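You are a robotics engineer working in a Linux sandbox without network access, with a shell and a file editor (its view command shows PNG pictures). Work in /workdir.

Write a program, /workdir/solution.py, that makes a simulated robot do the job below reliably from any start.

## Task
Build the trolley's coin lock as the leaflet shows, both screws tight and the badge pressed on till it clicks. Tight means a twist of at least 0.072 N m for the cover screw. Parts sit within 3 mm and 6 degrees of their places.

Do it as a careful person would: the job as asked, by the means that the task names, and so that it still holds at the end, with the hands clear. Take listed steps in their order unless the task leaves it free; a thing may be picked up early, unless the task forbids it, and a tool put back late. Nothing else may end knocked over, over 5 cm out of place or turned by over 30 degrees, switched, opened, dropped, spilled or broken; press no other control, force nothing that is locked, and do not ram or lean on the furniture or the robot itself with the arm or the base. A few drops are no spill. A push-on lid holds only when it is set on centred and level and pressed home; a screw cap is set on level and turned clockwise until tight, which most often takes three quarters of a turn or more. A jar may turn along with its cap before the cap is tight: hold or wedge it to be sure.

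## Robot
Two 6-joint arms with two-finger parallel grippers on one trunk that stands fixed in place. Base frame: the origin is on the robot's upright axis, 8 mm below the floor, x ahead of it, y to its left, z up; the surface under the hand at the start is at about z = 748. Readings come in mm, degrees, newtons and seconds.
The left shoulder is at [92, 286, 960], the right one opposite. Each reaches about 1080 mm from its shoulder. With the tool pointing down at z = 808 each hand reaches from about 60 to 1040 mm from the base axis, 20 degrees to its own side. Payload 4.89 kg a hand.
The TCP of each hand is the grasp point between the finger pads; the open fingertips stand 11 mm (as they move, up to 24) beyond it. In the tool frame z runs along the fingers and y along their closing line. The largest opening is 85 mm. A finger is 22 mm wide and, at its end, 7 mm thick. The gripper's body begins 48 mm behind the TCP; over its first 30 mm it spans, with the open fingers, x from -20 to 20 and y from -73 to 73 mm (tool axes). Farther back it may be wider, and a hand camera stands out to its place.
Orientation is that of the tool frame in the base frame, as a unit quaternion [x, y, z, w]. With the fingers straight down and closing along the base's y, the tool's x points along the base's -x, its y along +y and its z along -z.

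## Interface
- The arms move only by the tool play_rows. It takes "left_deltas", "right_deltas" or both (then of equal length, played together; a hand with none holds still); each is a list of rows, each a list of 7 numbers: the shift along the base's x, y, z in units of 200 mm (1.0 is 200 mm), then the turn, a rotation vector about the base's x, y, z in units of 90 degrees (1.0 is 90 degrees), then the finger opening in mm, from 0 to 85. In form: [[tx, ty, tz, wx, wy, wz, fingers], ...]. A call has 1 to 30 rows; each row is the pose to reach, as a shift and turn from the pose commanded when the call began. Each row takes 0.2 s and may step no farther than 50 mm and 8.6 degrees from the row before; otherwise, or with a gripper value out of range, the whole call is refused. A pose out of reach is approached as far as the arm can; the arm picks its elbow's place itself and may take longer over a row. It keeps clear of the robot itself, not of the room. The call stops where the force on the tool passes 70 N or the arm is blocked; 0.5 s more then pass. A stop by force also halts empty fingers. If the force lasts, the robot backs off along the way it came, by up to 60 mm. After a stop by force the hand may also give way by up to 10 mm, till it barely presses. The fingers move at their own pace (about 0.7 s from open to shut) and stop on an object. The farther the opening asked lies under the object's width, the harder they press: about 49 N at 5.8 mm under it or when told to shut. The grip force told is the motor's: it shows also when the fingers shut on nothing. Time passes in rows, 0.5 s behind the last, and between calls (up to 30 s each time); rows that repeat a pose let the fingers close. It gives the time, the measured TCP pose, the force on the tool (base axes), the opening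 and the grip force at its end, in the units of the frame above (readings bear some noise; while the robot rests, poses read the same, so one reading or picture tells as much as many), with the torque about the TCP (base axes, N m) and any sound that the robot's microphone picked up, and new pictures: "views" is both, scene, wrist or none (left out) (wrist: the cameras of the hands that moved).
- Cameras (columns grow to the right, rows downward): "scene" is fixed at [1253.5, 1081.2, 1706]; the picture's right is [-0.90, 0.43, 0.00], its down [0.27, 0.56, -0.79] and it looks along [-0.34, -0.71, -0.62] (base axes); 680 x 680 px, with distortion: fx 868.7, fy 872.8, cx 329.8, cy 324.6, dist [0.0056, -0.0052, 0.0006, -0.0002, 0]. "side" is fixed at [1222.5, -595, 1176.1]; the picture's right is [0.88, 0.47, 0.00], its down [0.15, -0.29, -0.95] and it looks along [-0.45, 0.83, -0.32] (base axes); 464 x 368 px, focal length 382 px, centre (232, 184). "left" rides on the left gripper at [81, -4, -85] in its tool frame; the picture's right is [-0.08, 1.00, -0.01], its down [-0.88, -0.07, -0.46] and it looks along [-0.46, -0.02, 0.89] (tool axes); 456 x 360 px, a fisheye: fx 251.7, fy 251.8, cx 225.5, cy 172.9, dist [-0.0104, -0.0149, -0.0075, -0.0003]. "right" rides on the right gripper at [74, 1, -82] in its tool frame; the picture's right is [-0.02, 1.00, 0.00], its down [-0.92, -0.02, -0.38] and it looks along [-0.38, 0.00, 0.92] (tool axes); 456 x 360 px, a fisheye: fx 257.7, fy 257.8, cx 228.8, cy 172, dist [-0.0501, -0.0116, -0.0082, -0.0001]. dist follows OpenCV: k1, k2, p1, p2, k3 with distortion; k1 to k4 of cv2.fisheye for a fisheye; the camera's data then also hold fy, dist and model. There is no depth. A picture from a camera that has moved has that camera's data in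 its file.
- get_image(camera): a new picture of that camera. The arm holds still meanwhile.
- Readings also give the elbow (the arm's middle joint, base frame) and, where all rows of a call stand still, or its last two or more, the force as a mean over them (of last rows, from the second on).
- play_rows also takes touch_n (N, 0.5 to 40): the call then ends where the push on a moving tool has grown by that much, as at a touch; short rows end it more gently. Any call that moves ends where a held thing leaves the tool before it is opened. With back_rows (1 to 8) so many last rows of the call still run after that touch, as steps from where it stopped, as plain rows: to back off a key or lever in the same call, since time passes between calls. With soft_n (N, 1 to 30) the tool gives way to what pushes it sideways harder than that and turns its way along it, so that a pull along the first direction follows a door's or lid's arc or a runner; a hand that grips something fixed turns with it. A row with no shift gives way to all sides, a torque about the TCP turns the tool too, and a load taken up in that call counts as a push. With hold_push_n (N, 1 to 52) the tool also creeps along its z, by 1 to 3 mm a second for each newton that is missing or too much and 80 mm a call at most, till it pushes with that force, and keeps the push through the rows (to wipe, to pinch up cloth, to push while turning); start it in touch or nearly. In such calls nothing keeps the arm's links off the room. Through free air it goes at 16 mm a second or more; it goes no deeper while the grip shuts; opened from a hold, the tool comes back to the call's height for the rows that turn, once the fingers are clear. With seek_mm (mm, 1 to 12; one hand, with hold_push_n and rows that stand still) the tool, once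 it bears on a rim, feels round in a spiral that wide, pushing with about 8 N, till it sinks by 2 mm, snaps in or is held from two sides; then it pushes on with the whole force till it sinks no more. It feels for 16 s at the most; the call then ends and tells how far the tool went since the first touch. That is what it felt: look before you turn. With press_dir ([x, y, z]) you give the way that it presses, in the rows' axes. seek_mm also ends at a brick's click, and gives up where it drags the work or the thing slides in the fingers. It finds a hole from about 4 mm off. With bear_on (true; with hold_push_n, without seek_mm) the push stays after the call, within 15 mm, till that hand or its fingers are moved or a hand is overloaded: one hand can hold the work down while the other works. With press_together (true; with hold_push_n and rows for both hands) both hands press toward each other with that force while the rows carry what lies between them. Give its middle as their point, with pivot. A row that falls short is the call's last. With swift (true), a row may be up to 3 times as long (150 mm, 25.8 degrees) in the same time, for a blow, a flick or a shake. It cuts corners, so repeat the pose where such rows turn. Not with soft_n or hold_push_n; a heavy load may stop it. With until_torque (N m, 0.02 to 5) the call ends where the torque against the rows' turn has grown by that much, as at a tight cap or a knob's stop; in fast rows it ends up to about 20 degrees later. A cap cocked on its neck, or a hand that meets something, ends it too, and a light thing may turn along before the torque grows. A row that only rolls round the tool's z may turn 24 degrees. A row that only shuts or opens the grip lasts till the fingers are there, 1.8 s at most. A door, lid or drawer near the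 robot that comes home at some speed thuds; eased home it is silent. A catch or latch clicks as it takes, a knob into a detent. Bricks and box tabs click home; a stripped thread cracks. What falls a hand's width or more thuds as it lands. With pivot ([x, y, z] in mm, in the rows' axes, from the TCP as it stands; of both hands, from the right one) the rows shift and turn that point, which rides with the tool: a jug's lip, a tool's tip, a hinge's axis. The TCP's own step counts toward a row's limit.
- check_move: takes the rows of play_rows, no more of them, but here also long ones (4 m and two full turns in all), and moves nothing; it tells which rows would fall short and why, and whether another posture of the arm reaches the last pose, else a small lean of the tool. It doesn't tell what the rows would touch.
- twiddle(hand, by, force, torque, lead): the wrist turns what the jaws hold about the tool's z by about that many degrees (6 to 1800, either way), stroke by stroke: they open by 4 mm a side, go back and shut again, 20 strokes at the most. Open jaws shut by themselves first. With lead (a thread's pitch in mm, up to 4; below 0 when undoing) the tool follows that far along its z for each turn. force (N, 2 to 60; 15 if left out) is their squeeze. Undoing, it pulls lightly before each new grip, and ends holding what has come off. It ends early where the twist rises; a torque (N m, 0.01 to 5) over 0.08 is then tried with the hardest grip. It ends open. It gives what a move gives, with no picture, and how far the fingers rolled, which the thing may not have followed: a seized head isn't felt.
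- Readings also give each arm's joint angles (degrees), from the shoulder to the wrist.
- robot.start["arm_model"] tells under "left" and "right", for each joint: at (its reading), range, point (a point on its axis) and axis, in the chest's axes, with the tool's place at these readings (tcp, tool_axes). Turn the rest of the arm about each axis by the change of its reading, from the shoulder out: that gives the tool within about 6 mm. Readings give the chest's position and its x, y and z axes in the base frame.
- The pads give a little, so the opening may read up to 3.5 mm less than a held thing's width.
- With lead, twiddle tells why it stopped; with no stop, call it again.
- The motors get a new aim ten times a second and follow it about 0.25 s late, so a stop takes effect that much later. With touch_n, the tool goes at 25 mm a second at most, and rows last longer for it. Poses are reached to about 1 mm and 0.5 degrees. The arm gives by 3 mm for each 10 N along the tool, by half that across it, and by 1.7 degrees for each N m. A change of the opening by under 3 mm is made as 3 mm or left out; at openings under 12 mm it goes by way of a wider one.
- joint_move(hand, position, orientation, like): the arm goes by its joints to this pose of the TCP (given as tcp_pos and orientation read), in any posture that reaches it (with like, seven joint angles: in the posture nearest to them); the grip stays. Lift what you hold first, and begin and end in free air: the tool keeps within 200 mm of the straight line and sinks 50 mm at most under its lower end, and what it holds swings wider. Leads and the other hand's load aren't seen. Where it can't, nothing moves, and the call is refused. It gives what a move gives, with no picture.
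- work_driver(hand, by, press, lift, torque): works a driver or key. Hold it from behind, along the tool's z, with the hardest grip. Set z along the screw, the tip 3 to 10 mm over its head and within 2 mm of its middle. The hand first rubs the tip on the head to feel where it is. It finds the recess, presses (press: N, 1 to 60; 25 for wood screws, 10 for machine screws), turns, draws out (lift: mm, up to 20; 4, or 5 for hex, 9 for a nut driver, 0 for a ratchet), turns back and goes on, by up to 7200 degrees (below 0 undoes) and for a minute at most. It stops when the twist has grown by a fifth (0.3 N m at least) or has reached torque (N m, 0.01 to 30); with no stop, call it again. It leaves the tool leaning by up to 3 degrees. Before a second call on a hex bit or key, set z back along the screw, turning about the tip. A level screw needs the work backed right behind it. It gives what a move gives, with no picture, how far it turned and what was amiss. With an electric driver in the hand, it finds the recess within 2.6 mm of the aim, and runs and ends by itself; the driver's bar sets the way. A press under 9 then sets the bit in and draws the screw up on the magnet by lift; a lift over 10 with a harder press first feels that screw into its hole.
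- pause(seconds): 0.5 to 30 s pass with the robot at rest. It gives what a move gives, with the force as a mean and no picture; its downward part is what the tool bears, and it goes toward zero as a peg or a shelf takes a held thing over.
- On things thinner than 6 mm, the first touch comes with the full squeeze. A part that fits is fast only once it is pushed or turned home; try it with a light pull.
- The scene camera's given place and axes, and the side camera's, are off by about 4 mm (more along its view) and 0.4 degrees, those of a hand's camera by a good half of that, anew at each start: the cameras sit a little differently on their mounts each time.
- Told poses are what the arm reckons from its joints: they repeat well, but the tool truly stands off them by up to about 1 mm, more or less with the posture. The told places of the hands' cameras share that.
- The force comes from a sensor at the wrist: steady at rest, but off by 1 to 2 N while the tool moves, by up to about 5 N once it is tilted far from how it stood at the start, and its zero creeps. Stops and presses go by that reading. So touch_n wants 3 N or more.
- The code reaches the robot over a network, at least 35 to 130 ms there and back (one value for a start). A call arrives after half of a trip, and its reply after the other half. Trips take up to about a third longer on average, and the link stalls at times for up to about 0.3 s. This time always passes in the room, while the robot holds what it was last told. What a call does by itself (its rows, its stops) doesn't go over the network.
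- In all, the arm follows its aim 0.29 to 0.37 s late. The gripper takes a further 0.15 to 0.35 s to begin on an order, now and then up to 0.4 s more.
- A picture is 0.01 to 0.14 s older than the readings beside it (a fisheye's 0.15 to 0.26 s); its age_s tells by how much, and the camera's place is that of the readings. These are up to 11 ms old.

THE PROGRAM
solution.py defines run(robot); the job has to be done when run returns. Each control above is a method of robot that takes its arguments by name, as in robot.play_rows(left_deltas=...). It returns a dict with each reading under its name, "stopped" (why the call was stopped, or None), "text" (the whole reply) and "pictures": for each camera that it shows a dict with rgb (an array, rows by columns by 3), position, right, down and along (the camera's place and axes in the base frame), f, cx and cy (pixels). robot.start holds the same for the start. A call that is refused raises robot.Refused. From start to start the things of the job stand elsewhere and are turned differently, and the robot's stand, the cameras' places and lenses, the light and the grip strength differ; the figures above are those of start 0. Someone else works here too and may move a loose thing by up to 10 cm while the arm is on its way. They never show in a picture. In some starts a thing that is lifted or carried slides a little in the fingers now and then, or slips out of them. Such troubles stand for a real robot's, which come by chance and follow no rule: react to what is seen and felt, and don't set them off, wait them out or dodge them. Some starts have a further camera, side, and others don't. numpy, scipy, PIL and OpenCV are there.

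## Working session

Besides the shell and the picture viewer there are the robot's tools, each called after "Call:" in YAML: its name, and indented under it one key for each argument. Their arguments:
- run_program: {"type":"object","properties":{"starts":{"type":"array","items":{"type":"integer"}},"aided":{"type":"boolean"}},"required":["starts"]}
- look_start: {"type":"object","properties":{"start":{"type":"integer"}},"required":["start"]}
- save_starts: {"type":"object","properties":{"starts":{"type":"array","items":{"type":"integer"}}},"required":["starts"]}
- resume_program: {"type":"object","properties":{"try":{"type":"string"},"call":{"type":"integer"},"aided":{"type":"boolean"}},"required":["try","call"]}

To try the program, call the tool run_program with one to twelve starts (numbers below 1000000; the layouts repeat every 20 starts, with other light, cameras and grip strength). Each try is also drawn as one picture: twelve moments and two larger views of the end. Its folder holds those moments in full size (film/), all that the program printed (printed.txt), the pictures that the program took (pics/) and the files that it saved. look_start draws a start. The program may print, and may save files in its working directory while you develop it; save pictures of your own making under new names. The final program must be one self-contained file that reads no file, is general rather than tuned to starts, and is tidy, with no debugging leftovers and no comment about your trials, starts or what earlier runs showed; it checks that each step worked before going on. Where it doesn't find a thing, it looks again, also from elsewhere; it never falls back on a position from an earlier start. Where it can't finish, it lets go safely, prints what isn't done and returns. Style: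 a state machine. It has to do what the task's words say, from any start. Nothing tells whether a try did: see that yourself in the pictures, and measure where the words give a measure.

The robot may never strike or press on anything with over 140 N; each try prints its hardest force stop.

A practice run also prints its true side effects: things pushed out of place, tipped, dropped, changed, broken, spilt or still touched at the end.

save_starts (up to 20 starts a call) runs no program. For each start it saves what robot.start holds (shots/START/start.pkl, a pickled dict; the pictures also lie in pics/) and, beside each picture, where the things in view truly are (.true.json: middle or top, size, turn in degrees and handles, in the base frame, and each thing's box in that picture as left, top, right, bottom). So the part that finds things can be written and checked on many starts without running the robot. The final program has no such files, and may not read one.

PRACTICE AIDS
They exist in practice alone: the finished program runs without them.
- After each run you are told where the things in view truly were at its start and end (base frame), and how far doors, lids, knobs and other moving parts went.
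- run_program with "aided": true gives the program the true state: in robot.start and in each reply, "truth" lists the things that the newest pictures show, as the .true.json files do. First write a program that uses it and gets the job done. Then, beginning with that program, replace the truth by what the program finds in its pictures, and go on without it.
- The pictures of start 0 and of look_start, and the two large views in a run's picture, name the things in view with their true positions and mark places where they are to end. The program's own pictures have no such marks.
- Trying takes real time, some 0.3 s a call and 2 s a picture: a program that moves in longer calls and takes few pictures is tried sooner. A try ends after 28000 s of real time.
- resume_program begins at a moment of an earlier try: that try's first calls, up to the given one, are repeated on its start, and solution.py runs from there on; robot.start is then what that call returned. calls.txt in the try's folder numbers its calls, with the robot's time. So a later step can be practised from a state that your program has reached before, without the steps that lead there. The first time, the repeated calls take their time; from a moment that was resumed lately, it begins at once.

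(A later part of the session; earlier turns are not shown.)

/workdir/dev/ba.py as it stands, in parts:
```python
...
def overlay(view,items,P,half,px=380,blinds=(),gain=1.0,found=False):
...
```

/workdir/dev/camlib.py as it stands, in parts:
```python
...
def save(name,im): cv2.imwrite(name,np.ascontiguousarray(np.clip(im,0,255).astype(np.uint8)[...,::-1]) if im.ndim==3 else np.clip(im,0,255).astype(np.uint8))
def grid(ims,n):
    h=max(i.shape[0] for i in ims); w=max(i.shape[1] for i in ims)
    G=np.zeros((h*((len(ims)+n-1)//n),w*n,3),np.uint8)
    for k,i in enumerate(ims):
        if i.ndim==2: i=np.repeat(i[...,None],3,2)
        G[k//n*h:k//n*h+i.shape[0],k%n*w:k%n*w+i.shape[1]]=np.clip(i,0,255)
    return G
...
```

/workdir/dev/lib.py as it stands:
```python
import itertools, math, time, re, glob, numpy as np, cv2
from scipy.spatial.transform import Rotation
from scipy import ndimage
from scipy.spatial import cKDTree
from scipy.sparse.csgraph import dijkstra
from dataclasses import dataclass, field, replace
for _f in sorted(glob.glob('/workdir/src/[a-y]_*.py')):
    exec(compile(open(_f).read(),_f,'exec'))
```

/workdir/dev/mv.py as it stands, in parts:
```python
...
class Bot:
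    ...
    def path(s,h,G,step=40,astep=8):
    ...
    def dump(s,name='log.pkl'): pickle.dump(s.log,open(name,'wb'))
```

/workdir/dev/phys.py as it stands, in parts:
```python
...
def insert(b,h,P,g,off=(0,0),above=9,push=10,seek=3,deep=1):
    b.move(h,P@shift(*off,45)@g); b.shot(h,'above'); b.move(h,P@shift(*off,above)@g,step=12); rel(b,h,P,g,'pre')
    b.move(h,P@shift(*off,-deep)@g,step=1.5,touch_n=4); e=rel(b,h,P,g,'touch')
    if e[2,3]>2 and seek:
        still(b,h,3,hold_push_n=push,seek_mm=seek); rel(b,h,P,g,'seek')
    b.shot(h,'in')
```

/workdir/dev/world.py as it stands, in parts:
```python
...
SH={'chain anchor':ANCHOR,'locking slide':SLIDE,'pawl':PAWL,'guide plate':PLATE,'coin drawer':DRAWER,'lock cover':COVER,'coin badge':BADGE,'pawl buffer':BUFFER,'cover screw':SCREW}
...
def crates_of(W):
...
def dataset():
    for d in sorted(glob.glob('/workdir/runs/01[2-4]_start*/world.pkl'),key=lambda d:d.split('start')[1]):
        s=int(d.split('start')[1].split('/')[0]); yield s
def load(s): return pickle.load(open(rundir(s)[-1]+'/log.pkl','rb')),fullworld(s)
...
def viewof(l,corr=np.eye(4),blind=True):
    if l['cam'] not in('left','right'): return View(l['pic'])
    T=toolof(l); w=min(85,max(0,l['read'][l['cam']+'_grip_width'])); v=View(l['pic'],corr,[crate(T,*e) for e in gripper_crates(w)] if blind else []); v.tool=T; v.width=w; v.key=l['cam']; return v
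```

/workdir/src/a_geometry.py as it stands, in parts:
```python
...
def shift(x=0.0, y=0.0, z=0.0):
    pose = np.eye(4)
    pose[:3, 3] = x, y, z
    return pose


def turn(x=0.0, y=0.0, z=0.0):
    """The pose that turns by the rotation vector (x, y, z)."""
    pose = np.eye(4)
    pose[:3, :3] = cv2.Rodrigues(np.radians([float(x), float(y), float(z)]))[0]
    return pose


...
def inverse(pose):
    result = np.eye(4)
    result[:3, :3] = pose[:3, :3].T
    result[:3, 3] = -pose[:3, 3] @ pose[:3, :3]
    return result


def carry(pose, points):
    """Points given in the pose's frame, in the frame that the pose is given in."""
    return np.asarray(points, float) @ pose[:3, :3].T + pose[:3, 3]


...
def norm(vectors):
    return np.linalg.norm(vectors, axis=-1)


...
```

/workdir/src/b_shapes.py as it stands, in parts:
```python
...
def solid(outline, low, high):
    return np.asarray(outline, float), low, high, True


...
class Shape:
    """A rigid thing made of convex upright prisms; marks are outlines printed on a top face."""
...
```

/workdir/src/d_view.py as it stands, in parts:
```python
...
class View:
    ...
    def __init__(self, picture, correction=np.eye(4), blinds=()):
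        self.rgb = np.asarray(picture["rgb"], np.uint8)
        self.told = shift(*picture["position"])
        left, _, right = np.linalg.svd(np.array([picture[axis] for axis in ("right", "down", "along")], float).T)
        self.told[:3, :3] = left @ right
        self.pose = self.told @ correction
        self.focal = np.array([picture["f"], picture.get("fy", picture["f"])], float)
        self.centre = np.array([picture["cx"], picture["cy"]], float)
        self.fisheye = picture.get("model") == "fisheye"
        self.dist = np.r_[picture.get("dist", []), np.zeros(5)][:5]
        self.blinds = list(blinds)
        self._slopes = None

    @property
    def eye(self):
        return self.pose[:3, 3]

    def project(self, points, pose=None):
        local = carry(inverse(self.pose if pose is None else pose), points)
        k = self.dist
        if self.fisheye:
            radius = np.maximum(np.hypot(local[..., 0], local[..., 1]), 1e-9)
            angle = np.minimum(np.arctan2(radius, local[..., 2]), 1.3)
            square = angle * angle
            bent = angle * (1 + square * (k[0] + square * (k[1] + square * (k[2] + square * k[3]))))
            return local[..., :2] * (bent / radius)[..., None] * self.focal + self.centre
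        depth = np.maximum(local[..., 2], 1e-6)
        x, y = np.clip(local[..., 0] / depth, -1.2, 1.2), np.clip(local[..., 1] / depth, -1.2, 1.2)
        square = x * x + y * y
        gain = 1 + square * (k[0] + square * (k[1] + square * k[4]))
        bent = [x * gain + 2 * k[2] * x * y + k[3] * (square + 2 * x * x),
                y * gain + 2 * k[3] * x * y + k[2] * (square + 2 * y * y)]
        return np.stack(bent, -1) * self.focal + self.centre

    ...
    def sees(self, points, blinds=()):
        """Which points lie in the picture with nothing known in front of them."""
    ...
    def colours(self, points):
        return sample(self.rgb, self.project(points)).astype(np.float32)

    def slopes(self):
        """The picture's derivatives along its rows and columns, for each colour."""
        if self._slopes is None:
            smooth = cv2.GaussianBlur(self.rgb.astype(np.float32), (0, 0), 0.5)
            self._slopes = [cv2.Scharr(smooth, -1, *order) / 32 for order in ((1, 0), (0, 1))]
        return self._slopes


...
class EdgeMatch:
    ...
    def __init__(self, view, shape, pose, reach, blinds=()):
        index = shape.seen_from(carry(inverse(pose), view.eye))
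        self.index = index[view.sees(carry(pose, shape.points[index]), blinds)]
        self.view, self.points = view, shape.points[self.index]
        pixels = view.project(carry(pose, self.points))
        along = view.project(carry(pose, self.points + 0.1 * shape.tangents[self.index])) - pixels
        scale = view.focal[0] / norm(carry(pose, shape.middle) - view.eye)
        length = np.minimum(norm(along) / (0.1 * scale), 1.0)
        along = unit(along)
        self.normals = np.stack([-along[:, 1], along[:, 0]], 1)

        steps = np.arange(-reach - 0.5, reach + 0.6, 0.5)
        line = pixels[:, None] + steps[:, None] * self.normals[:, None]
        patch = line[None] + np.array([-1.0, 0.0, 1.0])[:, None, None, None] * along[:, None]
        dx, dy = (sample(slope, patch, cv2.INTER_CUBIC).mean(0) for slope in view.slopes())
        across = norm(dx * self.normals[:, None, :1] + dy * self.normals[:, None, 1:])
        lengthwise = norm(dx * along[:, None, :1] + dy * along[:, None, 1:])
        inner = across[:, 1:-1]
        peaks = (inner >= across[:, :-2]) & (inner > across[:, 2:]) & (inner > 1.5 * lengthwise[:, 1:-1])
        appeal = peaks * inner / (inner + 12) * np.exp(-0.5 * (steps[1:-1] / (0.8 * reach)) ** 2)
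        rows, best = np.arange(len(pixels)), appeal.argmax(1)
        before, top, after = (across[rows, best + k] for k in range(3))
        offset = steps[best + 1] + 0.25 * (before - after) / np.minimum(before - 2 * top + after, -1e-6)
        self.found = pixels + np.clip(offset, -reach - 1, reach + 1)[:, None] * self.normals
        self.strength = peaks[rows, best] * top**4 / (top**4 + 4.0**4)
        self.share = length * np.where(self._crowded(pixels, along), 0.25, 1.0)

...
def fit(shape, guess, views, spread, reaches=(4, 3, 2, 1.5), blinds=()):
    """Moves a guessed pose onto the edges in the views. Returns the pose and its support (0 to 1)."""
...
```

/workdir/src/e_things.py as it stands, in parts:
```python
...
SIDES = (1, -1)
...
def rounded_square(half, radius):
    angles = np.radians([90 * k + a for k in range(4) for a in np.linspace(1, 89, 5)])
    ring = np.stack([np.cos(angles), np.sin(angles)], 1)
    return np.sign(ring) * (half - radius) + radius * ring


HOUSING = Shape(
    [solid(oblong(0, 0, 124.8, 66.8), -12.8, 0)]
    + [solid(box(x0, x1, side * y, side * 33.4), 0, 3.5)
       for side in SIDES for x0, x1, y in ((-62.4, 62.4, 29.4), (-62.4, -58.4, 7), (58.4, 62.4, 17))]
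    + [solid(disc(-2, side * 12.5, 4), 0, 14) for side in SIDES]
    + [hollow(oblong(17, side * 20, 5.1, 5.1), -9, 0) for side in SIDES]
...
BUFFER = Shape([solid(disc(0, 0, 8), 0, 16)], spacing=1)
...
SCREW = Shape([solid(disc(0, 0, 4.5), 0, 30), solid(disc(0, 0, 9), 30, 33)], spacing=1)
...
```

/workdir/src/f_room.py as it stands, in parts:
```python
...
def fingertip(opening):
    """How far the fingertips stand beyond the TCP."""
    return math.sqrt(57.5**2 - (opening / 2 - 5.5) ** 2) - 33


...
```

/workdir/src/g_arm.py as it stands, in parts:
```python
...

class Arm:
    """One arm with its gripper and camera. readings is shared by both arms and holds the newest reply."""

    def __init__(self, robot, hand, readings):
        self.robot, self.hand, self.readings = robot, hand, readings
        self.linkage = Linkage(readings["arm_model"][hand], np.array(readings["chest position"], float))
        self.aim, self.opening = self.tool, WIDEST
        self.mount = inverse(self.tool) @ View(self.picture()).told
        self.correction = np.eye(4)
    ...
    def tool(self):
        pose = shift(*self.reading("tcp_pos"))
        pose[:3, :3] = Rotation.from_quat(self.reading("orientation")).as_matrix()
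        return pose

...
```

```bash
cd /workdir && cat dev/collect.py dev/camlib.py dev/phys.py; sed -n 1,60p dev/ba.py
```

```text
from world import *
import os
class Rec:
    "robot proxy that logs pictures and truth"
    def __init__(s,r): s.r=r; s.start=r.start; s.Refused=r.Refused; s.log=[]; s.truth={}; s.last=dict(r.start); s.tag=''; s.tr(r.start)
    def tr(s,r):
        for t in r.get('truth',[]):
            L=s.truth.setdefault(t['name'],[]); n=2 if t['name'] in('pawl','pawl buffer','cover screw','stock carton') else 1
            d=[np.hypot(*(np.array(t['centre'])-u['centre'])[:2]) for u in L]
            if d and (min(d)<25 or len(L)>=n and t['name']!='stock carton'): L[int(np.argmin(d))]=t
            else: L.append(t)
    def __getattr__(s,n):
        f=getattr(s.r,n)
        def g(**k):
            r=f(**k); s.tr(r); s.last.update(r)
            for l in r['text'].split('\n'):
                if not re.match(r'(time_s|left_|right_|chest|taken|hardest press|stops so far|(left|right) joints allow|stopped in row.*as much as was asked)',l): print('   >',s.tag,l.split('; the commanded')[0][:200])
            if n=='get_image': s.log.append(dict(tag=s.tag,cam=k['camera'],pic=r['pictures'][k['camera']],read={a:b for a,b in s.last.items() if a not in('pictures','arm_model','text')}))
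            return r
        return g
def live(R):
    import world as w
    th=[t for L in R.truth.values() for t in L]; z=min(t['foot_top_z'][0] for t in th if t['name']=='pawl'); w.things=lambda s:(th,z); return w.world(0)
def viewpoints(arm,target,dist,crates,balls,yaw=None,lean=None):
    out=unit(target[:2]-arm.linkage.base[:2]); head=np.degrees(np.arctan2(out[1],out[0])); now=arm.linkage.stance(arm.aim)
    leans=[np.array(lean,float)] if lean is not None else [np.zeros(2)]+[a*np.array([out[1],-out[0]]) for a in(-12,10,20,30,40)]
    st=np.array([[0,0,0,head+y,*l] for y in range(-170,171,17) for l in leans]); T0=tool_poses(st); best=[]
    for a,far in itertools.product((5,20,35),(1,1.25,1.6)):
        d=np.array([-np.sin(np.radians(a)),0,np.cos(np.radians(a))]); T=T0.copy(); T[:,:3,3]=target-T[:,:3,:3]@(arm.mount[:3,3]+d*dist*far)
        obl=np.degrees(np.arccos(-(T[:,:3,:3]@d)[:,2])); g=clearances(arm.linkage,T,balls,crates)
        c=obl+.3*norm(st[:,4:])+60*(far-1)+(.03*np.abs(st[:,3]-now[3]) if yaw is None else np.abs(st[:,3]-head-yaw))+np.maximum(0,10-g)+1e4*(g<2)
        best.append((c.min(),T[c.argmin()]))
    c,T=min(best,key=lambda b:b[0]); return T if c<1e4 else None
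def go(arm,T,crates):
    if T is None: print('no view',arm.robot.tag); return False
    t=time.time(); r=find_route(arm.linkage,arm.aim,T,arm.balls(),crates)
    if r is None or time.time()-t>1: print('route',arm.robot.tag,None if r is None else len(r),round(time.time()-t,1))
    if r is None: return False
    try: arm.follow(r)
    except Trouble as e: print(e)
    return True
def run(robot):
    R=Rec(robot); rd=dict(robot.start); A={h:Arm(R,h,rd) for h in('left','right')}; S={'left':1,'right':-1}
    try:
        R.tag='survey'
        for h,a in A.items():
            a.follow([a.linkage.stance(a.aim),np.r_[a.aim[:2,3],1150,0,0,0],np.array([480,430*S[h],1150,0,0,0.])])
        R.get_image(camera='scene')
        for h,a in A.items():
            s=S[h]
            for (x,y,z,yaw,lean),w in (((560,380,1150,0,0),85),((700,330,1110,0,0),50),((700,120,1110,0,0),20),((780,60,1110,120,-8),85),((800,150,1110,135,-20),85),((820,330,1110,150,-20),85),((480,430,1150,0,0),85)):
                a.opening=w; a.move(tool_poses([x,y*s,z,yaw*s,0,lean])[0]); a.look()
        W=live(R); pickle.dump({k:v for k,v in W.items() if k!='parts'}|{'truth':R.truth},open('world.pkl','wb'))
        def cr(): return flat(crates_of(live(R)))+[crate(shift(z=W['z']),(250,-1200,-100),(1500,1200,38))]
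        a=A['left']; H=W['housing']; R.tag='housing'
        for yaw,d in((0,150),(-90,150),(-165,150),(90,150),(0,230)):
            if go(a,viewpoints(a,H[:3,3],d,cr(),a.balls(),yaw),cr()): a.look()
            if yaw==-90: a.rest(5); a.look()
        R.tag='touch'; a.grip(0); T=H@level(-40,19,24+10,0)@DOWN
        if go(a,shift(z=20)@T,cr()):
            a.move(T); a.feel(shift(z=-14)@T,step=1); a.look(); a.move(shift(z=30)@T)
        a.grip(85); R.tag='driver'
        if go(a,viewpoints(a,carry(W['driver'],[0,0,226]),150,cr(),a.balls()),cr()): a.look()
        R.tag='strip'
        for y in(22,112):
            if go(a,viewpoints(a,carry(W['strip'],[0,y,25]),150,cr(),a.balls()),cr()): a.look()
        for h,a in A.items():
            for i,(n,sh,T) in enumerate(W['parts']):
                if sh in(SCREW,BUFFER) or (T[1,3]>0)!=(h=='left'): continue
                R.tag=n
                for d in(250,155):
                    if go(a,viewpoints(a,carry(live(R)['parts'][i][2],sh.middle),d,cr(),a.balls()),cr()): a.look()
            R.tag='park'; go(a,tool_poses([480,430*S[h],1150,0,0,0])[0],cr())
    finally: pickle.dump(R.log,open('log.pkl','wb'))
import numpy as np, cv2, json, pickle, glob
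from scipy.spatial.transform import Rotation as Rot
class Cam:
    def __init__(s,p):
        s.rgb=np.asarray(p['rgb']); s.pos=np.array(p['position'],float)
        R=np.array([p['right'],p['down'],p['along']],float).T
        u,_,v=np.linalg.svd(R); s.R=u@v
        s.fx=p['f']; s.fy=p.get('fy',p['f']); s.cx=p['cx']; s.cy=p['cy']
        s.model=p.get('model','pin'); s.k=np.array(p.get('dist',[0]*5),float)
    def proj(s,P):
        q=(np.asarray(P,float)-s.pos)@s.R
        if s.model=='fisheye':
            r=np.hypot(q[...,0],q[...,1]); t=np.arctan2(r,q[...,2]); t2=t*t; k=s.k
            d=t*(1+t2*(k[0]+t2*(k[1]+t2*(k[2]+t2*k[3]))))/np.maximum(r,1e-9)
            x,y=q[...,0]*d,q[...,1]*d
        else:
            x,y=q[...,0]/q[...,2],q[...,1]/q[...,2]; k=s.k; r2=x*x+y*y
            g=1+r2*(k[0]+r2*(k[1]+r2*k[4]))
            x,y=x*g+2*k[2]*x*y+k[3]*(r2+2*x*x),y*g+k[2]*(r2+2*y*y)+2*k[3]*x*y
        return np.stack([x*s.fx+s.cx,y*s.fy+s.cy],-1)
    def ray(s,uv):
        uv=np.asarray(uv,float); x=(uv[...,0]-s.cx)/s.fx; y=(uv[...,1]-s.cy)/s.fy; k=s.k
        if s.model=='fisheye':
            d=np.hypot(x,y); t=d.copy()
            for _ in range(12):
                t2=t*t; t=d/(1+t2*(k[0]+t2*(k[1]+t2*(k[2]+t2*k[3]))))
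            g=np.sin(t)/np.maximum(d,1e-9); v=np.stack([x*g,y*g,np.cos(t)],-1)
        else:
            x0,y0=x,y
            for _ in range(8):
                r2=x*x+y*y; g=1+r2*(k[0]+r2*(k[1]+r2*k[4]))
                x,y=(x0-2*k[2]*x*y-k[3]*(r2+2*x*x))/g,(y0-k[2]*(r2+2*y*y)-2*k[3]*x*y)/g
            v=np.stack([x,y,np.ones_like(x)],-1); v/=np.linalg.norm(v,axis=-1,keepdims=True)
        return v@s.R.T
    def onz(s,uv,z):
        r=s.ray(uv); return s.pos+r*((z-s.pos[2])/r[...,2])[...,None]
    def ortho(s,o,ex,ey,xr,yr,res,interp=cv2.INTER_CUBIC):
        xs=np.arange(xr[0],xr[1]+1e-6,res); ys=np.arange(yr[1],yr[0]-1e-6,-res)
        P=np.asarray(o,float)+xs[None,:,None]*np.asarray(ex,float)+ys[:,None,None]*np.asarray(ey,float)
        uv=s.proj(P).astype(np.float32)
        return cv2.remap(s.rgb,uv[...,0],uv[...,1],interp)
def start(s): return pickle.load(open(f'/workdir/shots/{s}/start.pkl','rb'))
def truth(s):
    th={}
    for f in glob.glob(f'/workdir/shots/{s}/pics/*.true.json'):
        for t in json.load(open(f))['things']: th[(t['name'],tuple(t['centre']))]=t
    return list(th.values())
def save(name,im): cv2.imwrite(name,np.ascontiguousarray(np.clip(im,0,255).astype(np.uint8)[...,::-1]) if im.ndim==3 else np.clip(im,0,255).astype(np.uint8))
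def grid(ims,n):
    h=max(i.shape[0] for i in ims); w=max(i.shape[1] for i in ims)
    G=np.zeros((h*((len(ims)+n-1)//n),w*n,3),np.uint8)
    for k,i in enumerate(ims):
        if i.ndim==2: i=np.repeat(i[...,None],3,2)
        G[k//n*h:k//n*h+i.shape[0],k%n*w:k%n*w+i.shape[1]]=np.clip(i,0,255)
    return G
def closeup(c,P,half,px=300):
    P=np.asarray(P,float); a=P-c.pos; a/=np.linalg.norm(a)
    ex=np.cross(c.R[:,1],a); ex/=np.linalg.norm(ex); ey=np.cross(a,ex)
    return c.ortho(P,-ex,ey,(-half,half),(-half,half),2*half/(px-1))
def gridded(c,o,yaw,xr,yr,res,step=10):
    a=np.radians(yaw); ex=[np.cos(a),np.sin(a),0]; ey=[-np.sin(a),np.cos(a),0]
    im=c.ortho(o,ex,ey,xr,yr,res).copy()
    for x in np.arange(np.ceil(xr[0]/step)*step,xr[1],step):
        u=int(round((x-xr[0])/res)); cv2.putText(im,f'{x:.0f}',(u-8,12),0,0.4,(255,255,0),1)
        for y in np.arange(np.ceil(yr[0]/step)*step,yr[1],step):
            v=int(round((yr[1]-y)/res)); cv2.drawMarker(im,(u,v),(255,255,0),0,5,1); cv2.putText(im,f'{y:.0f}',(2,v+4),0,0.4,(255,255,0),1)
    return im
def gridded2(c,o,ex,ey,xr,yr,res,step=10,gam=.55):
    im=(255*(c.ortho(o,ex,ey,xr,yr,res)/255.)**gam).astype(np.uint8)
    for x in np.arange(np.ceil(xr[0]/step)*step,xr[1],step):
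        u=int(round((x-xr[0])/res)); cv2.putText(im,f'{x:.0f}',(u-8,12),0,0.35,(255,255,0),1)
        for y in np.arange(np.ceil(yr[0]/step)*step,yr[1],step):
            v=int(round((yr[1]-y)/res)); cv2.drawMarker(im,(u,v),(255,255,0),0,3,1); cv2.putText(im,f'{y:.0f}',(2,v+4),0,0.35,(255,255,0),1)
    return im
from mv import *
from camlib import truth as _truth, start as _start
np.set_printoptions(suppress=True,precision=2,linewidth=200)
CORR=pickle.load(open('/workdir/tmp/c25.pkl','rb')); H=pickle.load(open('/workdir/tmp/h25.pkl','rb'))[1]; H=level(*H[:2,3],805.0,yaw_of(H)); TZ=745.0
def tip(w): return 11+np.sqrt(57.5**2-(w/2-5.5)**2)-44
def find(name,k=0):
    return sorted([t for t in _truth(25) if t['name']==name],key=lambda t:t['centre'][1])[k]
def guess(name,sh,k=0):
    t=find(name,k); return level(*t['centre'][:2],t['foot_top_z'][0],t['yaw']-90)@shift(-sh.middle[0],-sh.middle[1])
def up(b,h,z=1010):
    T=b.T[h].copy()
    if T[2,3]<z:
        T[2,3]=z; b.move(h,T)
def look(b,h,sh,G,yaw,tag):
    vs=[]
    for dx,dz in((45,75),(0,55)):
        b.move(h,level(*carry(G,[sh.middle[0],0,0]),yaw)@shift(dx,0,dz)@DOWN,g=85); vs.append(View(b.shot(h,tag)['pictures'][h],CORR[h]))
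    T,s=fit(sh,G,vs,(3,3,1,.01,.01,3),(6,4,3,2,1.5)); print('dz',round(T[2,3]-G[2,3],2),end=' '); T[2,3]=G[2,3]; print(tag,'fit',T[:3,3],round(yaw_of(T),1),round(s,2)); return T
def pick(b,h,T,gx,gyaw,w,tipz,extra=16,ask=None,gy=0):
    g=level(gx,gy,tipz+tip(w),gyaw)@DOWN
    b.move(h,shift(z=40)@T@g,g=w+extra,hold=2); b.move(h,shift(z=6)@T@g,step=15); b.move(h,T@g,step=2); told=b.told(h); b.move(h,g=max(0,w-7) if ask is None else ask,hold=2); b.st(h,'grip')
    r=inverse(T)@told; e=(inverse(g)@r); print('   grasp err',e[:3,3],rotation_of(e))
    return g@shift(e[0,3],0,e[2,3])
def rel(b,h,P,g,tag):
    e=inverse(P)@b.told(h)@inverse(g); l=b.last; print('  ',tag,l['time_s'],e[:3,3],rotation_of(e),'F',l[h+'_force'],'M',l[h+'_wrist_torque'],'w',l[h+'_grip_width']); return e
def still(b,h,n=3,**kw):
    r=b.note(b.r.play_rows(**{h+'_deltas':[[0,0,0,0,0,0,b.g[h]]]*n},**kw)); b.sync(h); return r
def insert(b,h,P,g,off=(0,0),above=9,push=10,seek=3,deep=1):
    b.move(h,P@shift(*off,45)@g); b.shot(h,'above'); b.move(h,P@shift(*off,above)@g,step=12); rel(b,h,P,g,'pre')
    b.move(h,P@shift(*off,-deep)@g,step=1.5,touch_n=4); e=rel(b,h,P,g,'touch')
    if e[2,3]>2 and seek:
        still(b,h,3,hold_push_n=push,seek_mm=seek); rel(b,h,P,g,'seek')
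    b.shot(h,'in')
from lib import *
from camlib import save,grid,Cam,closeup,start,truth
import pickle
np.set_printoptions(suppress=True,precision=2,linewidth=200)
def overlay(view,items,P,half,px=380,blinds=(),gain=1.0,found=False):
    P=np.asarray(P,float); c=view.project(P); r=half*view.focal[0]/norm(P-view.eye); s=px/(2*r)
    M=np.array([[s,0,-(c[0]-r)*s],[0,s,-(c[1]-r)*s]])
    im=np.clip(cv2.warpAffine(view.rgb,M,(px,px),flags=cv2.INTER_CUBIC)*gain,0,255).astype(np.uint8)
    for sh,T in items:
        m=EdgeMatch(view,sh,T,1.5,blinds); uv=view.project(carry(T,m.points))*s+M[:,2]; e=m.errors(T)
        for p,w,ee in zip(uv,m.strength,e):
            cv2.circle(im,tuple(np.round(p*16).astype(int)),14,(0,255,0) if w>.5 and abs(ee)<.8 else (255,0,255),-1,cv2.LINE_AA,4)
    return im
def bundle(make,par,free,groups,corr=None,spread=(3,3,3,.05,.05,3),camspread=(2,2,2,.3,.3,.3),reaches=(6,4,3,2,1.5,1.5),perview=0,verbose=True,**kw):
    """groups: list of (pose,[views]); views have .key for the camera's correction"""
    par=dict(par); keys=sorted({v.key for _,vs in groups for v in vs}); corr=corr or {}
    nv=sum(len(vs) for _,vs in groups)
    sp=np.r_[np.tile(spread,len(groups)),np.tile(camspread,len(keys)),np.full(len(free),2.),np.full(3*nv if perview else 0,perview)]
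    x=np.zeros(len(sp)); o1=6*len(groups); o2=o1+6*len(keys); o3=o2+len(free)
    P=lambda x:{**par,**{k:par[k]+x[o2+i] for i,k in enumerate(free)}}
    C=lambda x,k:corr.get(k,np.eye(4))@nudged(np.eye(4),x[o1+6*keys.index(k):][:6])
    def cam(x,v,i): return (shift(*x[o3+3*i:o3+3*i+3]) if perview else np.eye(4))@v.told@C(x,v.key)
    for reach in reaches:
        sh=Shape(*make(P(x)),**kw); ms=[]
        for g,(T,vs) in enumerate(groups):
            for v in vs:
                v.pose=cam(x,v,len(ms)); ms.append((g,EdgeMatch(v,sh,nudged(T,x[6*g:6*g+6]),reach)))
        def err(x):
            ends,_=wireframe(*make(P(x))); pts=ends[sh.edge,0]*(1-sh.part)+ends[sh.edge,1]*sh.part; out=[]
            for i,(g,m) in enumerate(ms):
                m.points=pts[m.index]; out.append(m.errors(nudged(groups[g][0],x[6*g:6*g+6]),cam(x,m.view,i)))
            return np.concatenate(out)
        w=np.concatenate([m.share*m.strength for _,m in ms])
        x=settle(err,x,sp,w*4,0.7*reach)
    e=err(x)
    for i,(g,m) in enumerate(ms): m.view.pose=cam(x,m.view,i)
    poses=[nudged(T,x[6*g:6*g+6]) for g,(T,_) in enumerate(groups)]
    if verbose:
        print('support %.2f med|e| %.3f'%(support_of([m for _,m in ms],e),np.median(np.abs(e[w>.5]))),{k:round(float(P(x)[k]),2) for k in free})
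        for T in poses: print('  pose',T[:3,3],'yaw %.2f tilt %.2f'%(yaw_of(T),tilt_of(T)))
        if camspread[0]>.5:
            for k in keys: print('  cam',k,C(x,k)[:3,3],rotation_of(C(x,k)))
        if perview and verbose>1: print(x[o3:].reshape(-1,3))
    return P(x),poses,{k:C(x,k) for k in keys},Shape(*make(P(x)),**kw)
def views(L,idx,corr={},pre=''):
    out=[]
    for i in idx:
        k=pre+L[i]['cam']; v=View(L[i]['pic'],corr.get(k,np.eye(4))); v.key=k; v.log=L[i]; out.append(v)
    return out
def housing(p):
    g=lambda k:p[k]
    pr=[solid(box(-p['L'],p['L'],-p['W'],p['W']),-p['T'],p['rim']),
        hollow(box(-p['l'],p['l'],-p['w'],p['w']),0,p['rim']+1),
        hollow(box(-70,-50,-p['g1'],p['g1']),0,p['rim']+1),hollow(box(50,70,-p['g2'],p['g2']),0,p['rim']+1)]
    pr=[solid(box(-p['L'],p['L'],-p['W'],p['W']),-p['T'],0)]
    for s in(1,-1):
        pr+=[solid(box(-p['L'],p['L'],s*p['w'],s*p['W']),0,p['rim']),solid(box(-p['L'],-p['l'],s*p['g1'],s*p['W']),0,p['rim']),solid(box(p['l'],p['L'],s*p['g2'],s*p['W']),0,p['rim']),
             hollow(oblong(p['bx'],s*p['by'],p['bs'],p['bs']),-p['bd'],0),hollow(oblong(p['hx'],s*p['hy'],p['hs'],p['hs']),-9,0),solid(disc(p['px'],s*p['py'],p['pd']),0,p['ph'])]
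    pr+=[hollow(oblong(p[k+'x'],0,p[k+'l'],p[k+'w']),-p[k+'d'],0) for k in 'asd']
    return pr,[]
```

View /workdir/start0/pics/000_scene.png

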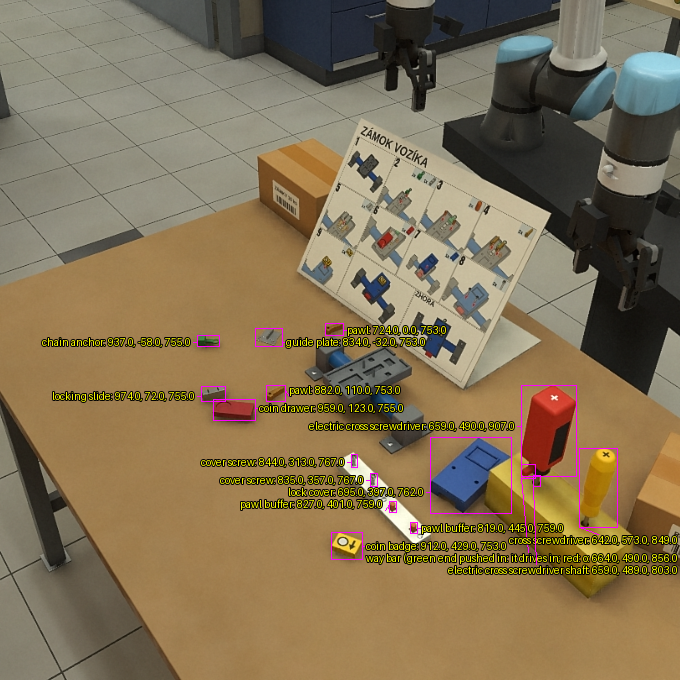

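```bash
cd /workdir && cat tmp/t.py; echo ----; cat tmp/plan.py; cat > tmp/t.py <<'E'
import sys; sys.path.insert(0,'/workdir/dev')
from world import *
ims=[]
for s in (40,43,47):
    L,W=load(s)
    for i in (3,4,5): ims.append((255*(L[i]['pic']['rgb']/255.)**.6))
save('/workdir/tmp/a.png',grid(ims,3))
E
python3 tmp/t.py
```

```text
import sys; sys.path.insert(0,'dev')
from world import *
for s in dataset():
    W=fullworld(s); L,w=W['leaflet']; C=crates_of(W)
    d=min(gaps_to(C['cartons'],carry(T,sh.middle)[None,None],0,500.)[0] for n,sh,T in W['parts'])
    print(s,[(T[:2,3].tolist(),sz) for T,sz in W['cartons']],'nearest part %.0f'%d,'leaf',(inverse(W['housing'])@L)[:2,3].round(),w,W['lt']['size'])
----
import sys; sys.path.insert(0,'dev')
from world import *
def desc(w): 
    T=w.start@w.grasp; return f"{w.arm.hand[0].upper()}{w.cost:.0f}/l{norm(lean_of(T)):.0f}"
for s in map(int,sys.argv[1:]):
    W=fullworld(s)
    if 'leaflet' not in W: continue
    C=crates_of(W); H=W['housing']; C['housing']=prism_crates(HOUSING,H); arms=[FakeArm(h,k) for h,k in links(s).items()]; used=set(); out=[]; t=time.time()
    for kind,seat in STEPS:
        i=next(i for i,p in enumerate(W['parts']) if p[0]==kind.name and i not in used); used.add(i); P=W['parts'][i][2]; cr=flat(C,[i])
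        se=seatings(arms,kind,H@seat,cr); txt=''
        def free(T): return gaps_to(flat(C,[i,'table']),carry(T,kind.shape.points[::9])[None],0)[0]>18
        for k in range(3):
            d=pickings(se,[P@turn(z=a) for a in kind.turns],cr)
            if d and d[0].cost<25+10*k: txt+=desc(d[0]); break
            w=find_shifting(arms,kind,P,se,cr,free)
            if w is None: txt+='NONE'; break
            txt+=f"{desc(w)}s{wrap(yaw_of(w.start)-yaw_of(P)):.0f}>{np.round(w.goal[:2,3]-P[:2,3])}{wrap(yaw_of(w.goal)-yaw_of(w.start)):.0f}>"; P=w.goal
        if k: out.append(kind.name.split()[-1][:3]+':'+txt)
        C[i]=prism_crates(kind.shape,H@seat)
    print(s,*out,f'{time.time()-t:.0f}s')
```

View /workdir/tmp/a.png

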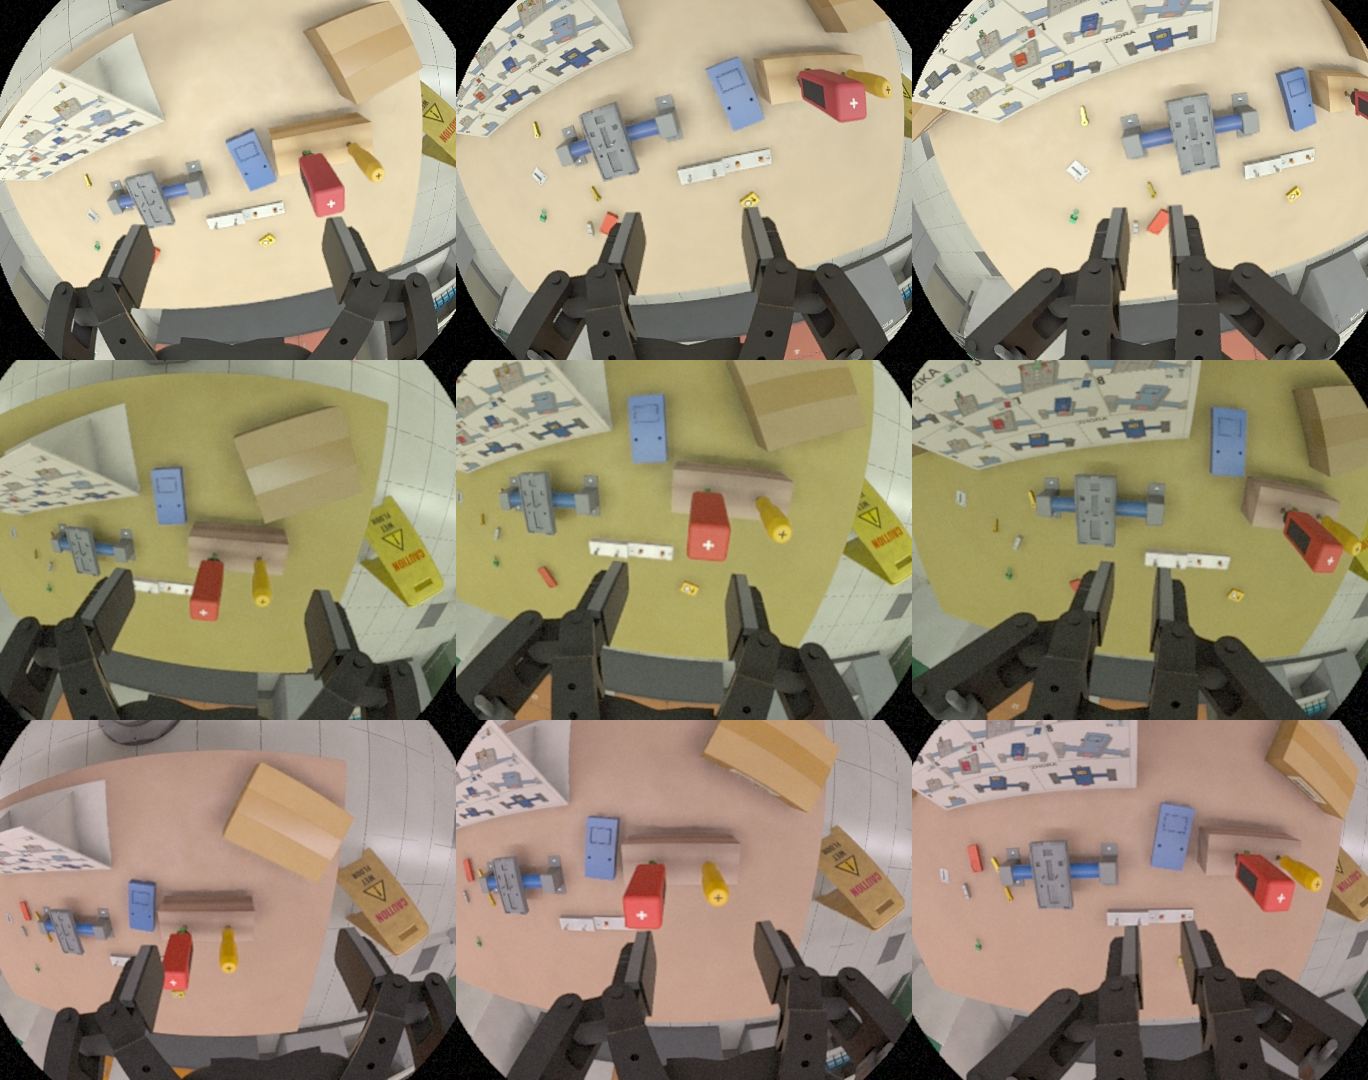

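```bash
cd /workdir && cat > tmp/t.py <<'E'
import sys,copy; sys.path.insert(0,'/workdir/dev')
from world import *
cal=pickle.load(open('tmp/cal2.pkl','rb'))
def padshape(th=7.5,r=4,hw=10.85,ln=37):
    a=np.radians(np.linspace(0,90,5)); arc=np.c_[hw-r+r*np.cos(a),-r+r*np.sin(a)]
    return Shape([solid(np.r_[[[-hw,-ln],[hw,-ln]],arc,arc[::-1]*[-1,1]],-th/2,th/2)])
def calib(vs,PAD,th,extra=0):
    V=[]
    for v in vs:
        for side in SIDES:
            u=copy.copy(v); u.blinds=[]; u.pose=inverse(v.tool@shift(0,side*(v.width/2+th/2+extra),fingertip(v.width))@turn(x=90))@v.told; V.append(u)
    c=[fit(PAD,shift(*o),V,(4,4,4,.01,.01,.01),(5,3)) for o in itertools.product((-3,0,3),repeat=3)]
    T,s=max(c,key=lambda c:c[1]); T,s=fit(PAD,T,V,(4,4,4,.01,.01,.01))
    return shift(*(-T[:3,3]@V[0].pose[:3,:3])),s,V,T
if __name__=='__main__':
  for th,extra in((7.5,0),(6.5,.2),(6.5,0),(7,0)):
    PAD=padshape(th); R=[]
    for s in list(cal)[:8]:
        L,W=load(s); vs=[viewof(L[i]) for i in(3,4,5)]; [v.slopes() for v in vs]; t=time.time(); C,su,V,T=calib(vs,PAD,th,extra)
        m=inverse(vs[0].tool)@vs[0].told; d=m@cal[s][1]@inverse(C)@inverse(m); R.append(np.r_[carry(d,[0,0,25])-[0,0,25],su,time.time()-t])
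    print(th,extra,np.mean(R,0),np.std(R,0))
  ims=[]
  for u in V:
    u.rgb=(255*(u.rgb/255.)**.5).astype(np.uint8); ims.append(overlay(u,[(PAD,T)],carry(T,PAD.middle),22,px=400))
  save('tmp/a.png',grid(ims,3))
E
python3 tmp/t.py
```

```text
7.5 0 [ 0.32  0.07 -0.55  0.57  0.56] [0.13 0.16 0.18 0.01 0.02]
6.5 0.2 [ 0.17  0.07 -0.31  0.71  0.54] [0.14 0.15 0.15 0.01 0.02]
6.5 0 [ 0.56  0.08 -0.7   0.73  0.51] [0.13 0.15 0.15 0.02 0.01]
7 0 [ 0.22  0.08 -0.46  0.68  0.49] [0.14 0.15 0.17 0.01 0.02]
```

View /workdir/tmp/a.png

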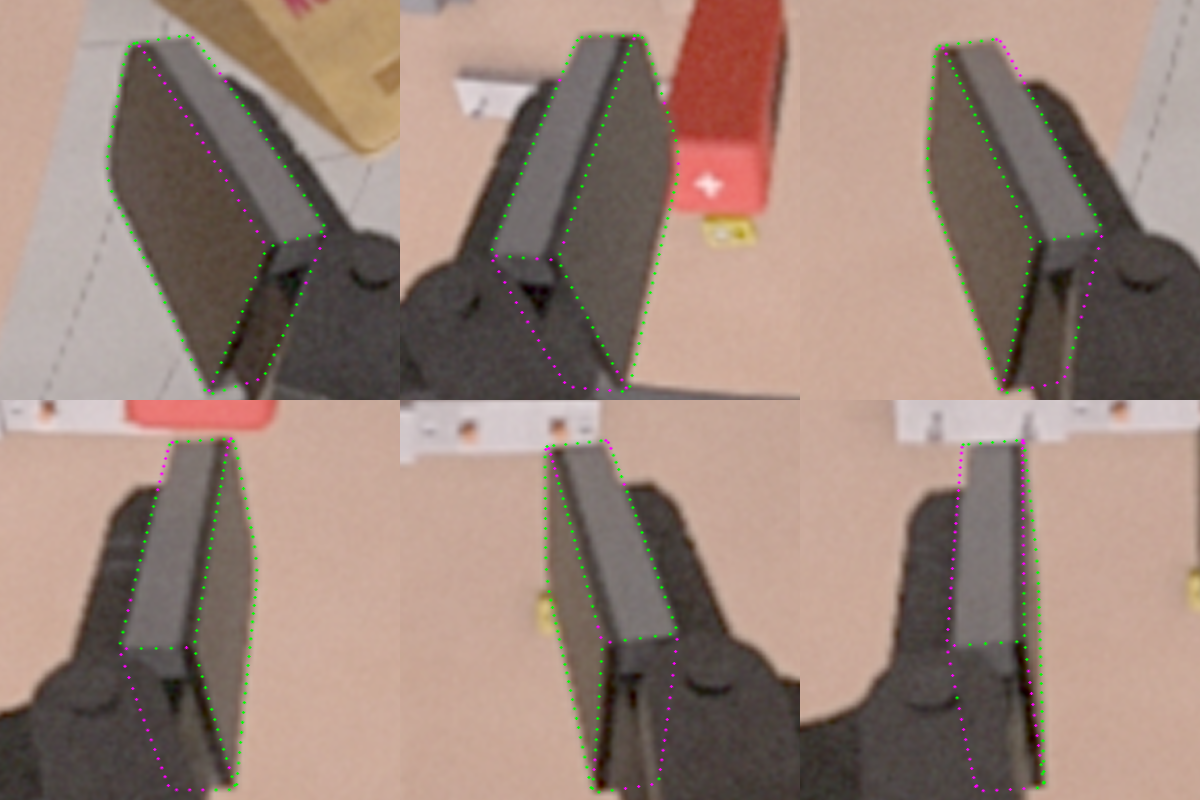

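```bash
cd /workdir
python3 - <<'E'
import re
p='src/e_things.py'; s=open(p).read()
s+='''PAD = Shape([solid(np.r_[rounded_square(10.85, 4)[:10] - [0, 10.85], [[-10.85, -37], [10.85, -37]]], -3.25, 3.25)])
'''
open(p,'w').write(s)
p='src/d_view.py'; s=open(p).read()
s+='''

def best_fit(shape, guesses, views, spread, blinds=()):
    """Fits from the most promising of several guesses."""
    rough = max((fit(shape, guess, views, spread, (5, 3), blinds) for guess in guesses), key=lambda result: result[1])
    return fit(shape, rough[0], views, spread, blinds=blinds)
'''
s=s.replace('''    def project(self, points, pose=None):''','''    def within(self, frame):
        """The same picture, with its camera given in another frame."""
        other = copy.copy(self)
        other.pose, other.blinds = inverse(frame) @ self.pose, [(into @ frame, half) for into, half in self.blinds]
        return other

    def project(self, points, pose=None):''')
s=s.replace('''        self._slopes = None

''','''        smooth = cv2.GaussianBlur(self.rgb.astype(np.float32), (0, 0), 0.5)
        self.slopes = [cv2.Scharr(smooth, -1, *order) / 32 for order in ((1, 0), (0, 1))]

''')
s=re.sub(r'\n    def slopes\(self\):.*?return self._slopes\n','',s,flags=re.S).replace('view.slopes()','view.slopes')
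open(p,'w').write(s)
p='src/g_arm.py'; s=open(p).read()
s=s.replace('''class Arm:''','''def camera_correction(views):
    """How a hand's camera sits off its told place, judged by the finger pads in its pictures, and the fit's support."""
    of_pad = [view.within(view.tool @ shift(0, side * (view.width / 2 + 3.55), fingertip(view.width)) @ turn(x=90))
              for view in views for side in SIDES]
    for view in of_pad:
        view.blinds = []
    guesses = [shift(*offset) for offset in itertools.product((-3, 0, 3), repeat=3)]
    pose, support = best_fit(PAD, guesses, of_pad, (4, 4, 4, 0.01, 0.01, 0.01))
    return shift(*-pose[:3, 3] @ of_pad[0].pose[:3, :3]), support


class Arm:''')
open(p,'w').write(s)
p='dev/lib.py'; s=open(p).read().replace('import itertools,','import copy, functools, itertools,'); open(p,'w').write(s)
E
cat >> dev/world.py <<'E'
def calviews(s):
    "all views of a dataset start, calibrated"
    import os
    L,W=load(s); f=f'/workdir/tmp/corr{s}.pkl'
    if not os.path.exists(f): pickle.dump({h:camera_correction([viewof(L[i]) for i in idx]) for h,idx in(('left',(3,4,5)),('right',(10,11,12)))},open(f,'wb'))
    C=pickle.load(open(f,'rb')); V=[]
    for l in L:
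        v=viewof(l,C[l['cam']][0] if l['cam'] in C else np.eye(4)); v.tag=l['tag']; v.key=l['cam']; v.truth=l['read'].get('truth'); V.append(v)
    return V,W,C
E
cat > tmp/t.py <<'E'
import sys,copy; sys.path.insert(0,'/workdir/dev')
from world import *
def tops(sh):
    m=ndimage.distance_transform_edt(sh.roof>sh.floor)*sh.cell; i,j=np.nonzero(m>2); k=np.linspace(0,len(i)-1,60).astype(int); i,j=i[k],j[k]
    return np.c_[sh.low[0]+i*sh.cell,sh.low[1]+j*sh.cell,sh.roof[i,j]]
TP={sh:tops(sh) for sh in [HOUSING,*SH.values()]}
def col(v,sh,T):
    P=carry(T,TP[sh]); ok=v.sees(P)
    return np.median(v.colours(P[ok]),0) if ok.mean()>.6 else None
R={}; 
for s in dataset():
    V,W,C=calviews(s); print(s,[round(c[1],2) for c in C.values()],end=' ')
    ref={h:np.median([c for v in V[3:17] if v.key==h and (c:=col(v,HOUSING,W['housing'])) is not None and v.sees(W['housing'][None,:3,3],crates_of(W)['leaflet'])[0]],0) for h in C}
    print(ref['left'],ref['right'])
    for n,sh,T in W['parts']:
        vs=[v for v in V if v.tag==(n if sh not in(SCREW,BUFFER) else 'strip')]
        if not vs: continue
        v=min(vs,key=lambda v:norm(v.eye-T[:3,3])); T2,su=fit(sh,T,[v],(3,3,.5,.01,.01,3))
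        c=col(v,sh,T2)
        if c is not None and su>.3: l=np.log((c+5)/(ref[v.key]+5)); R.setdefault(n,[]).append([l.mean(),l[0]-l[1],l[2]-(l[0]+l[1])/2,su])
        else: print('  low',n,round(su,2))
    v=V[17]; c=np.median(v.colours(carry(W['housing'],[[80,y,-60] for y in range(-60,60,5)])),0); l=np.log((c+5)/(ref['left']+5)); R.setdefault('table',[]).append([l.mean(),l[0]-l[1],l[2]-(l[0]+l[1])/2,0])
for n,r in R.items(): print(f'{n:14}',np.mean(r,0),np.min(r,0),np.max(r,0))
E
python3 tmp/t.py
```

```text
40 [0.7, 0.75] [118.5 124.  121. ] [102.75 103.75 104.75]
41 [0.7, 0.66] [110.75 107.25 110.75] [110.   119.5  124.25]
42 [0.68, 0.67] [95.25 89.5  90.75] [106. 105. 108.]
43 [0.68, 0.68] [91. 97. 87.] [87.5 91.5 89. ]
44 [0.69, 0.65] [128.75 137.   144.5 ] [110. 110. 115.]
45 [0.7, 0.73] [91.  94.  89.5] [89.5 94.  94.5]
46 [0.67, 0.64] [122. 131. 126.] [116.  108.5 105. ]
  low coin drawer 0.08
47 [0.7, 0.7] [97. 90. 96.] [101.5  98.  102. ]
48 [0.66, 0.66] [111.  118.  108.5] [103.  104.5  99. ]
49 [0.69, 0.65] [100.   97.   94.5] [118. 117. 110.]
50 [0.64, 0.62] [ 97. 101.  92.] [102.  94.  96.]
51 [0.66, 0.68] [94.   92.5  98.75] [ 98.   101.25  96.  ]
52 [0.69, 0.67] [119.5 116.  108.5] [123.75 122.   112.5 ]
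53 [0.66, 0.68] [ 96.  110.  112.5] [94.  91.5 92. ]
54 [0.64, 0.66] [ 93.5 101.5 101.5] [94.5  91.75 90.5 ]
55 [0.66, 0.66] [110. 109. 112.] [114. 106. 108.]
56 [0.7, 0.65] [148.75 141.5  139.  ] [135. 132. 127.]
57 [0.73, 0.68] [142. 158. 148.] [136. 140. 127.]
58 [0.69, 0.66] [111.5 115.  106. ] [124.5 123.5 115.5]
59 [0.69, 0.63] [121. 120. 115.] [88.5 90.5 90. ]
coin drawer    [-0.12  0.85 -0.5   0.88] [-0.43  0.67 -0.82  0.8 ] [ 0.14  1.01 -0.23  0.91]
locking slide  [ 0.57  0.01 -0.02  0.8 ] [ 0.36 -0.01 -0.04  0.73] [0.72 0.04 0.   0.88]
chain anchor   [-0.15 -0.55 -0.16  0.76] [-0.43 -0.71 -0.33  0.68] [ 0.3  -0.44 -0.07  0.82]
pawl buffer    [-0.07  0.58 -1.02  0.65] [-0.32  0.48 -1.47  0.5 ] [ 0.23  0.74 -0.72  0.78]
pawl           [ 0.09  0.24 -1.22  0.74] [-0.21  0.12 -1.7   0.62] [ 0.37  0.3  -0.86  0.84]
guide plate    [ 0.56  0.01 -0.02  0.92] [ 0.32 -0.01 -0.04  0.9 ] [ 0.85  0.03 -0.    0.95]
lock cover     [-0.23 -0.32  0.63  0.85] [-0.49 -0.55  0.48  0.32] [-0.04 -0.19  0.71  0.94]
cover screw    [ 0.35  0.02 -0.02  0.66] [-0.42 -0.02 -0.06  0.47] [0.73 0.06 0.02 0.82]
coin badge     [ 0.09  0.16 -1.27  0.94] [-0.14  0.08 -1.74  0.92] [ 0.34  0.25 -0.88  0.97]
table          [-0.15  0.01 -0.05  0.  ] [-0.28 -0.02 -0.16  0.  ] [-0.05  0.05  0.    0.  ]
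```

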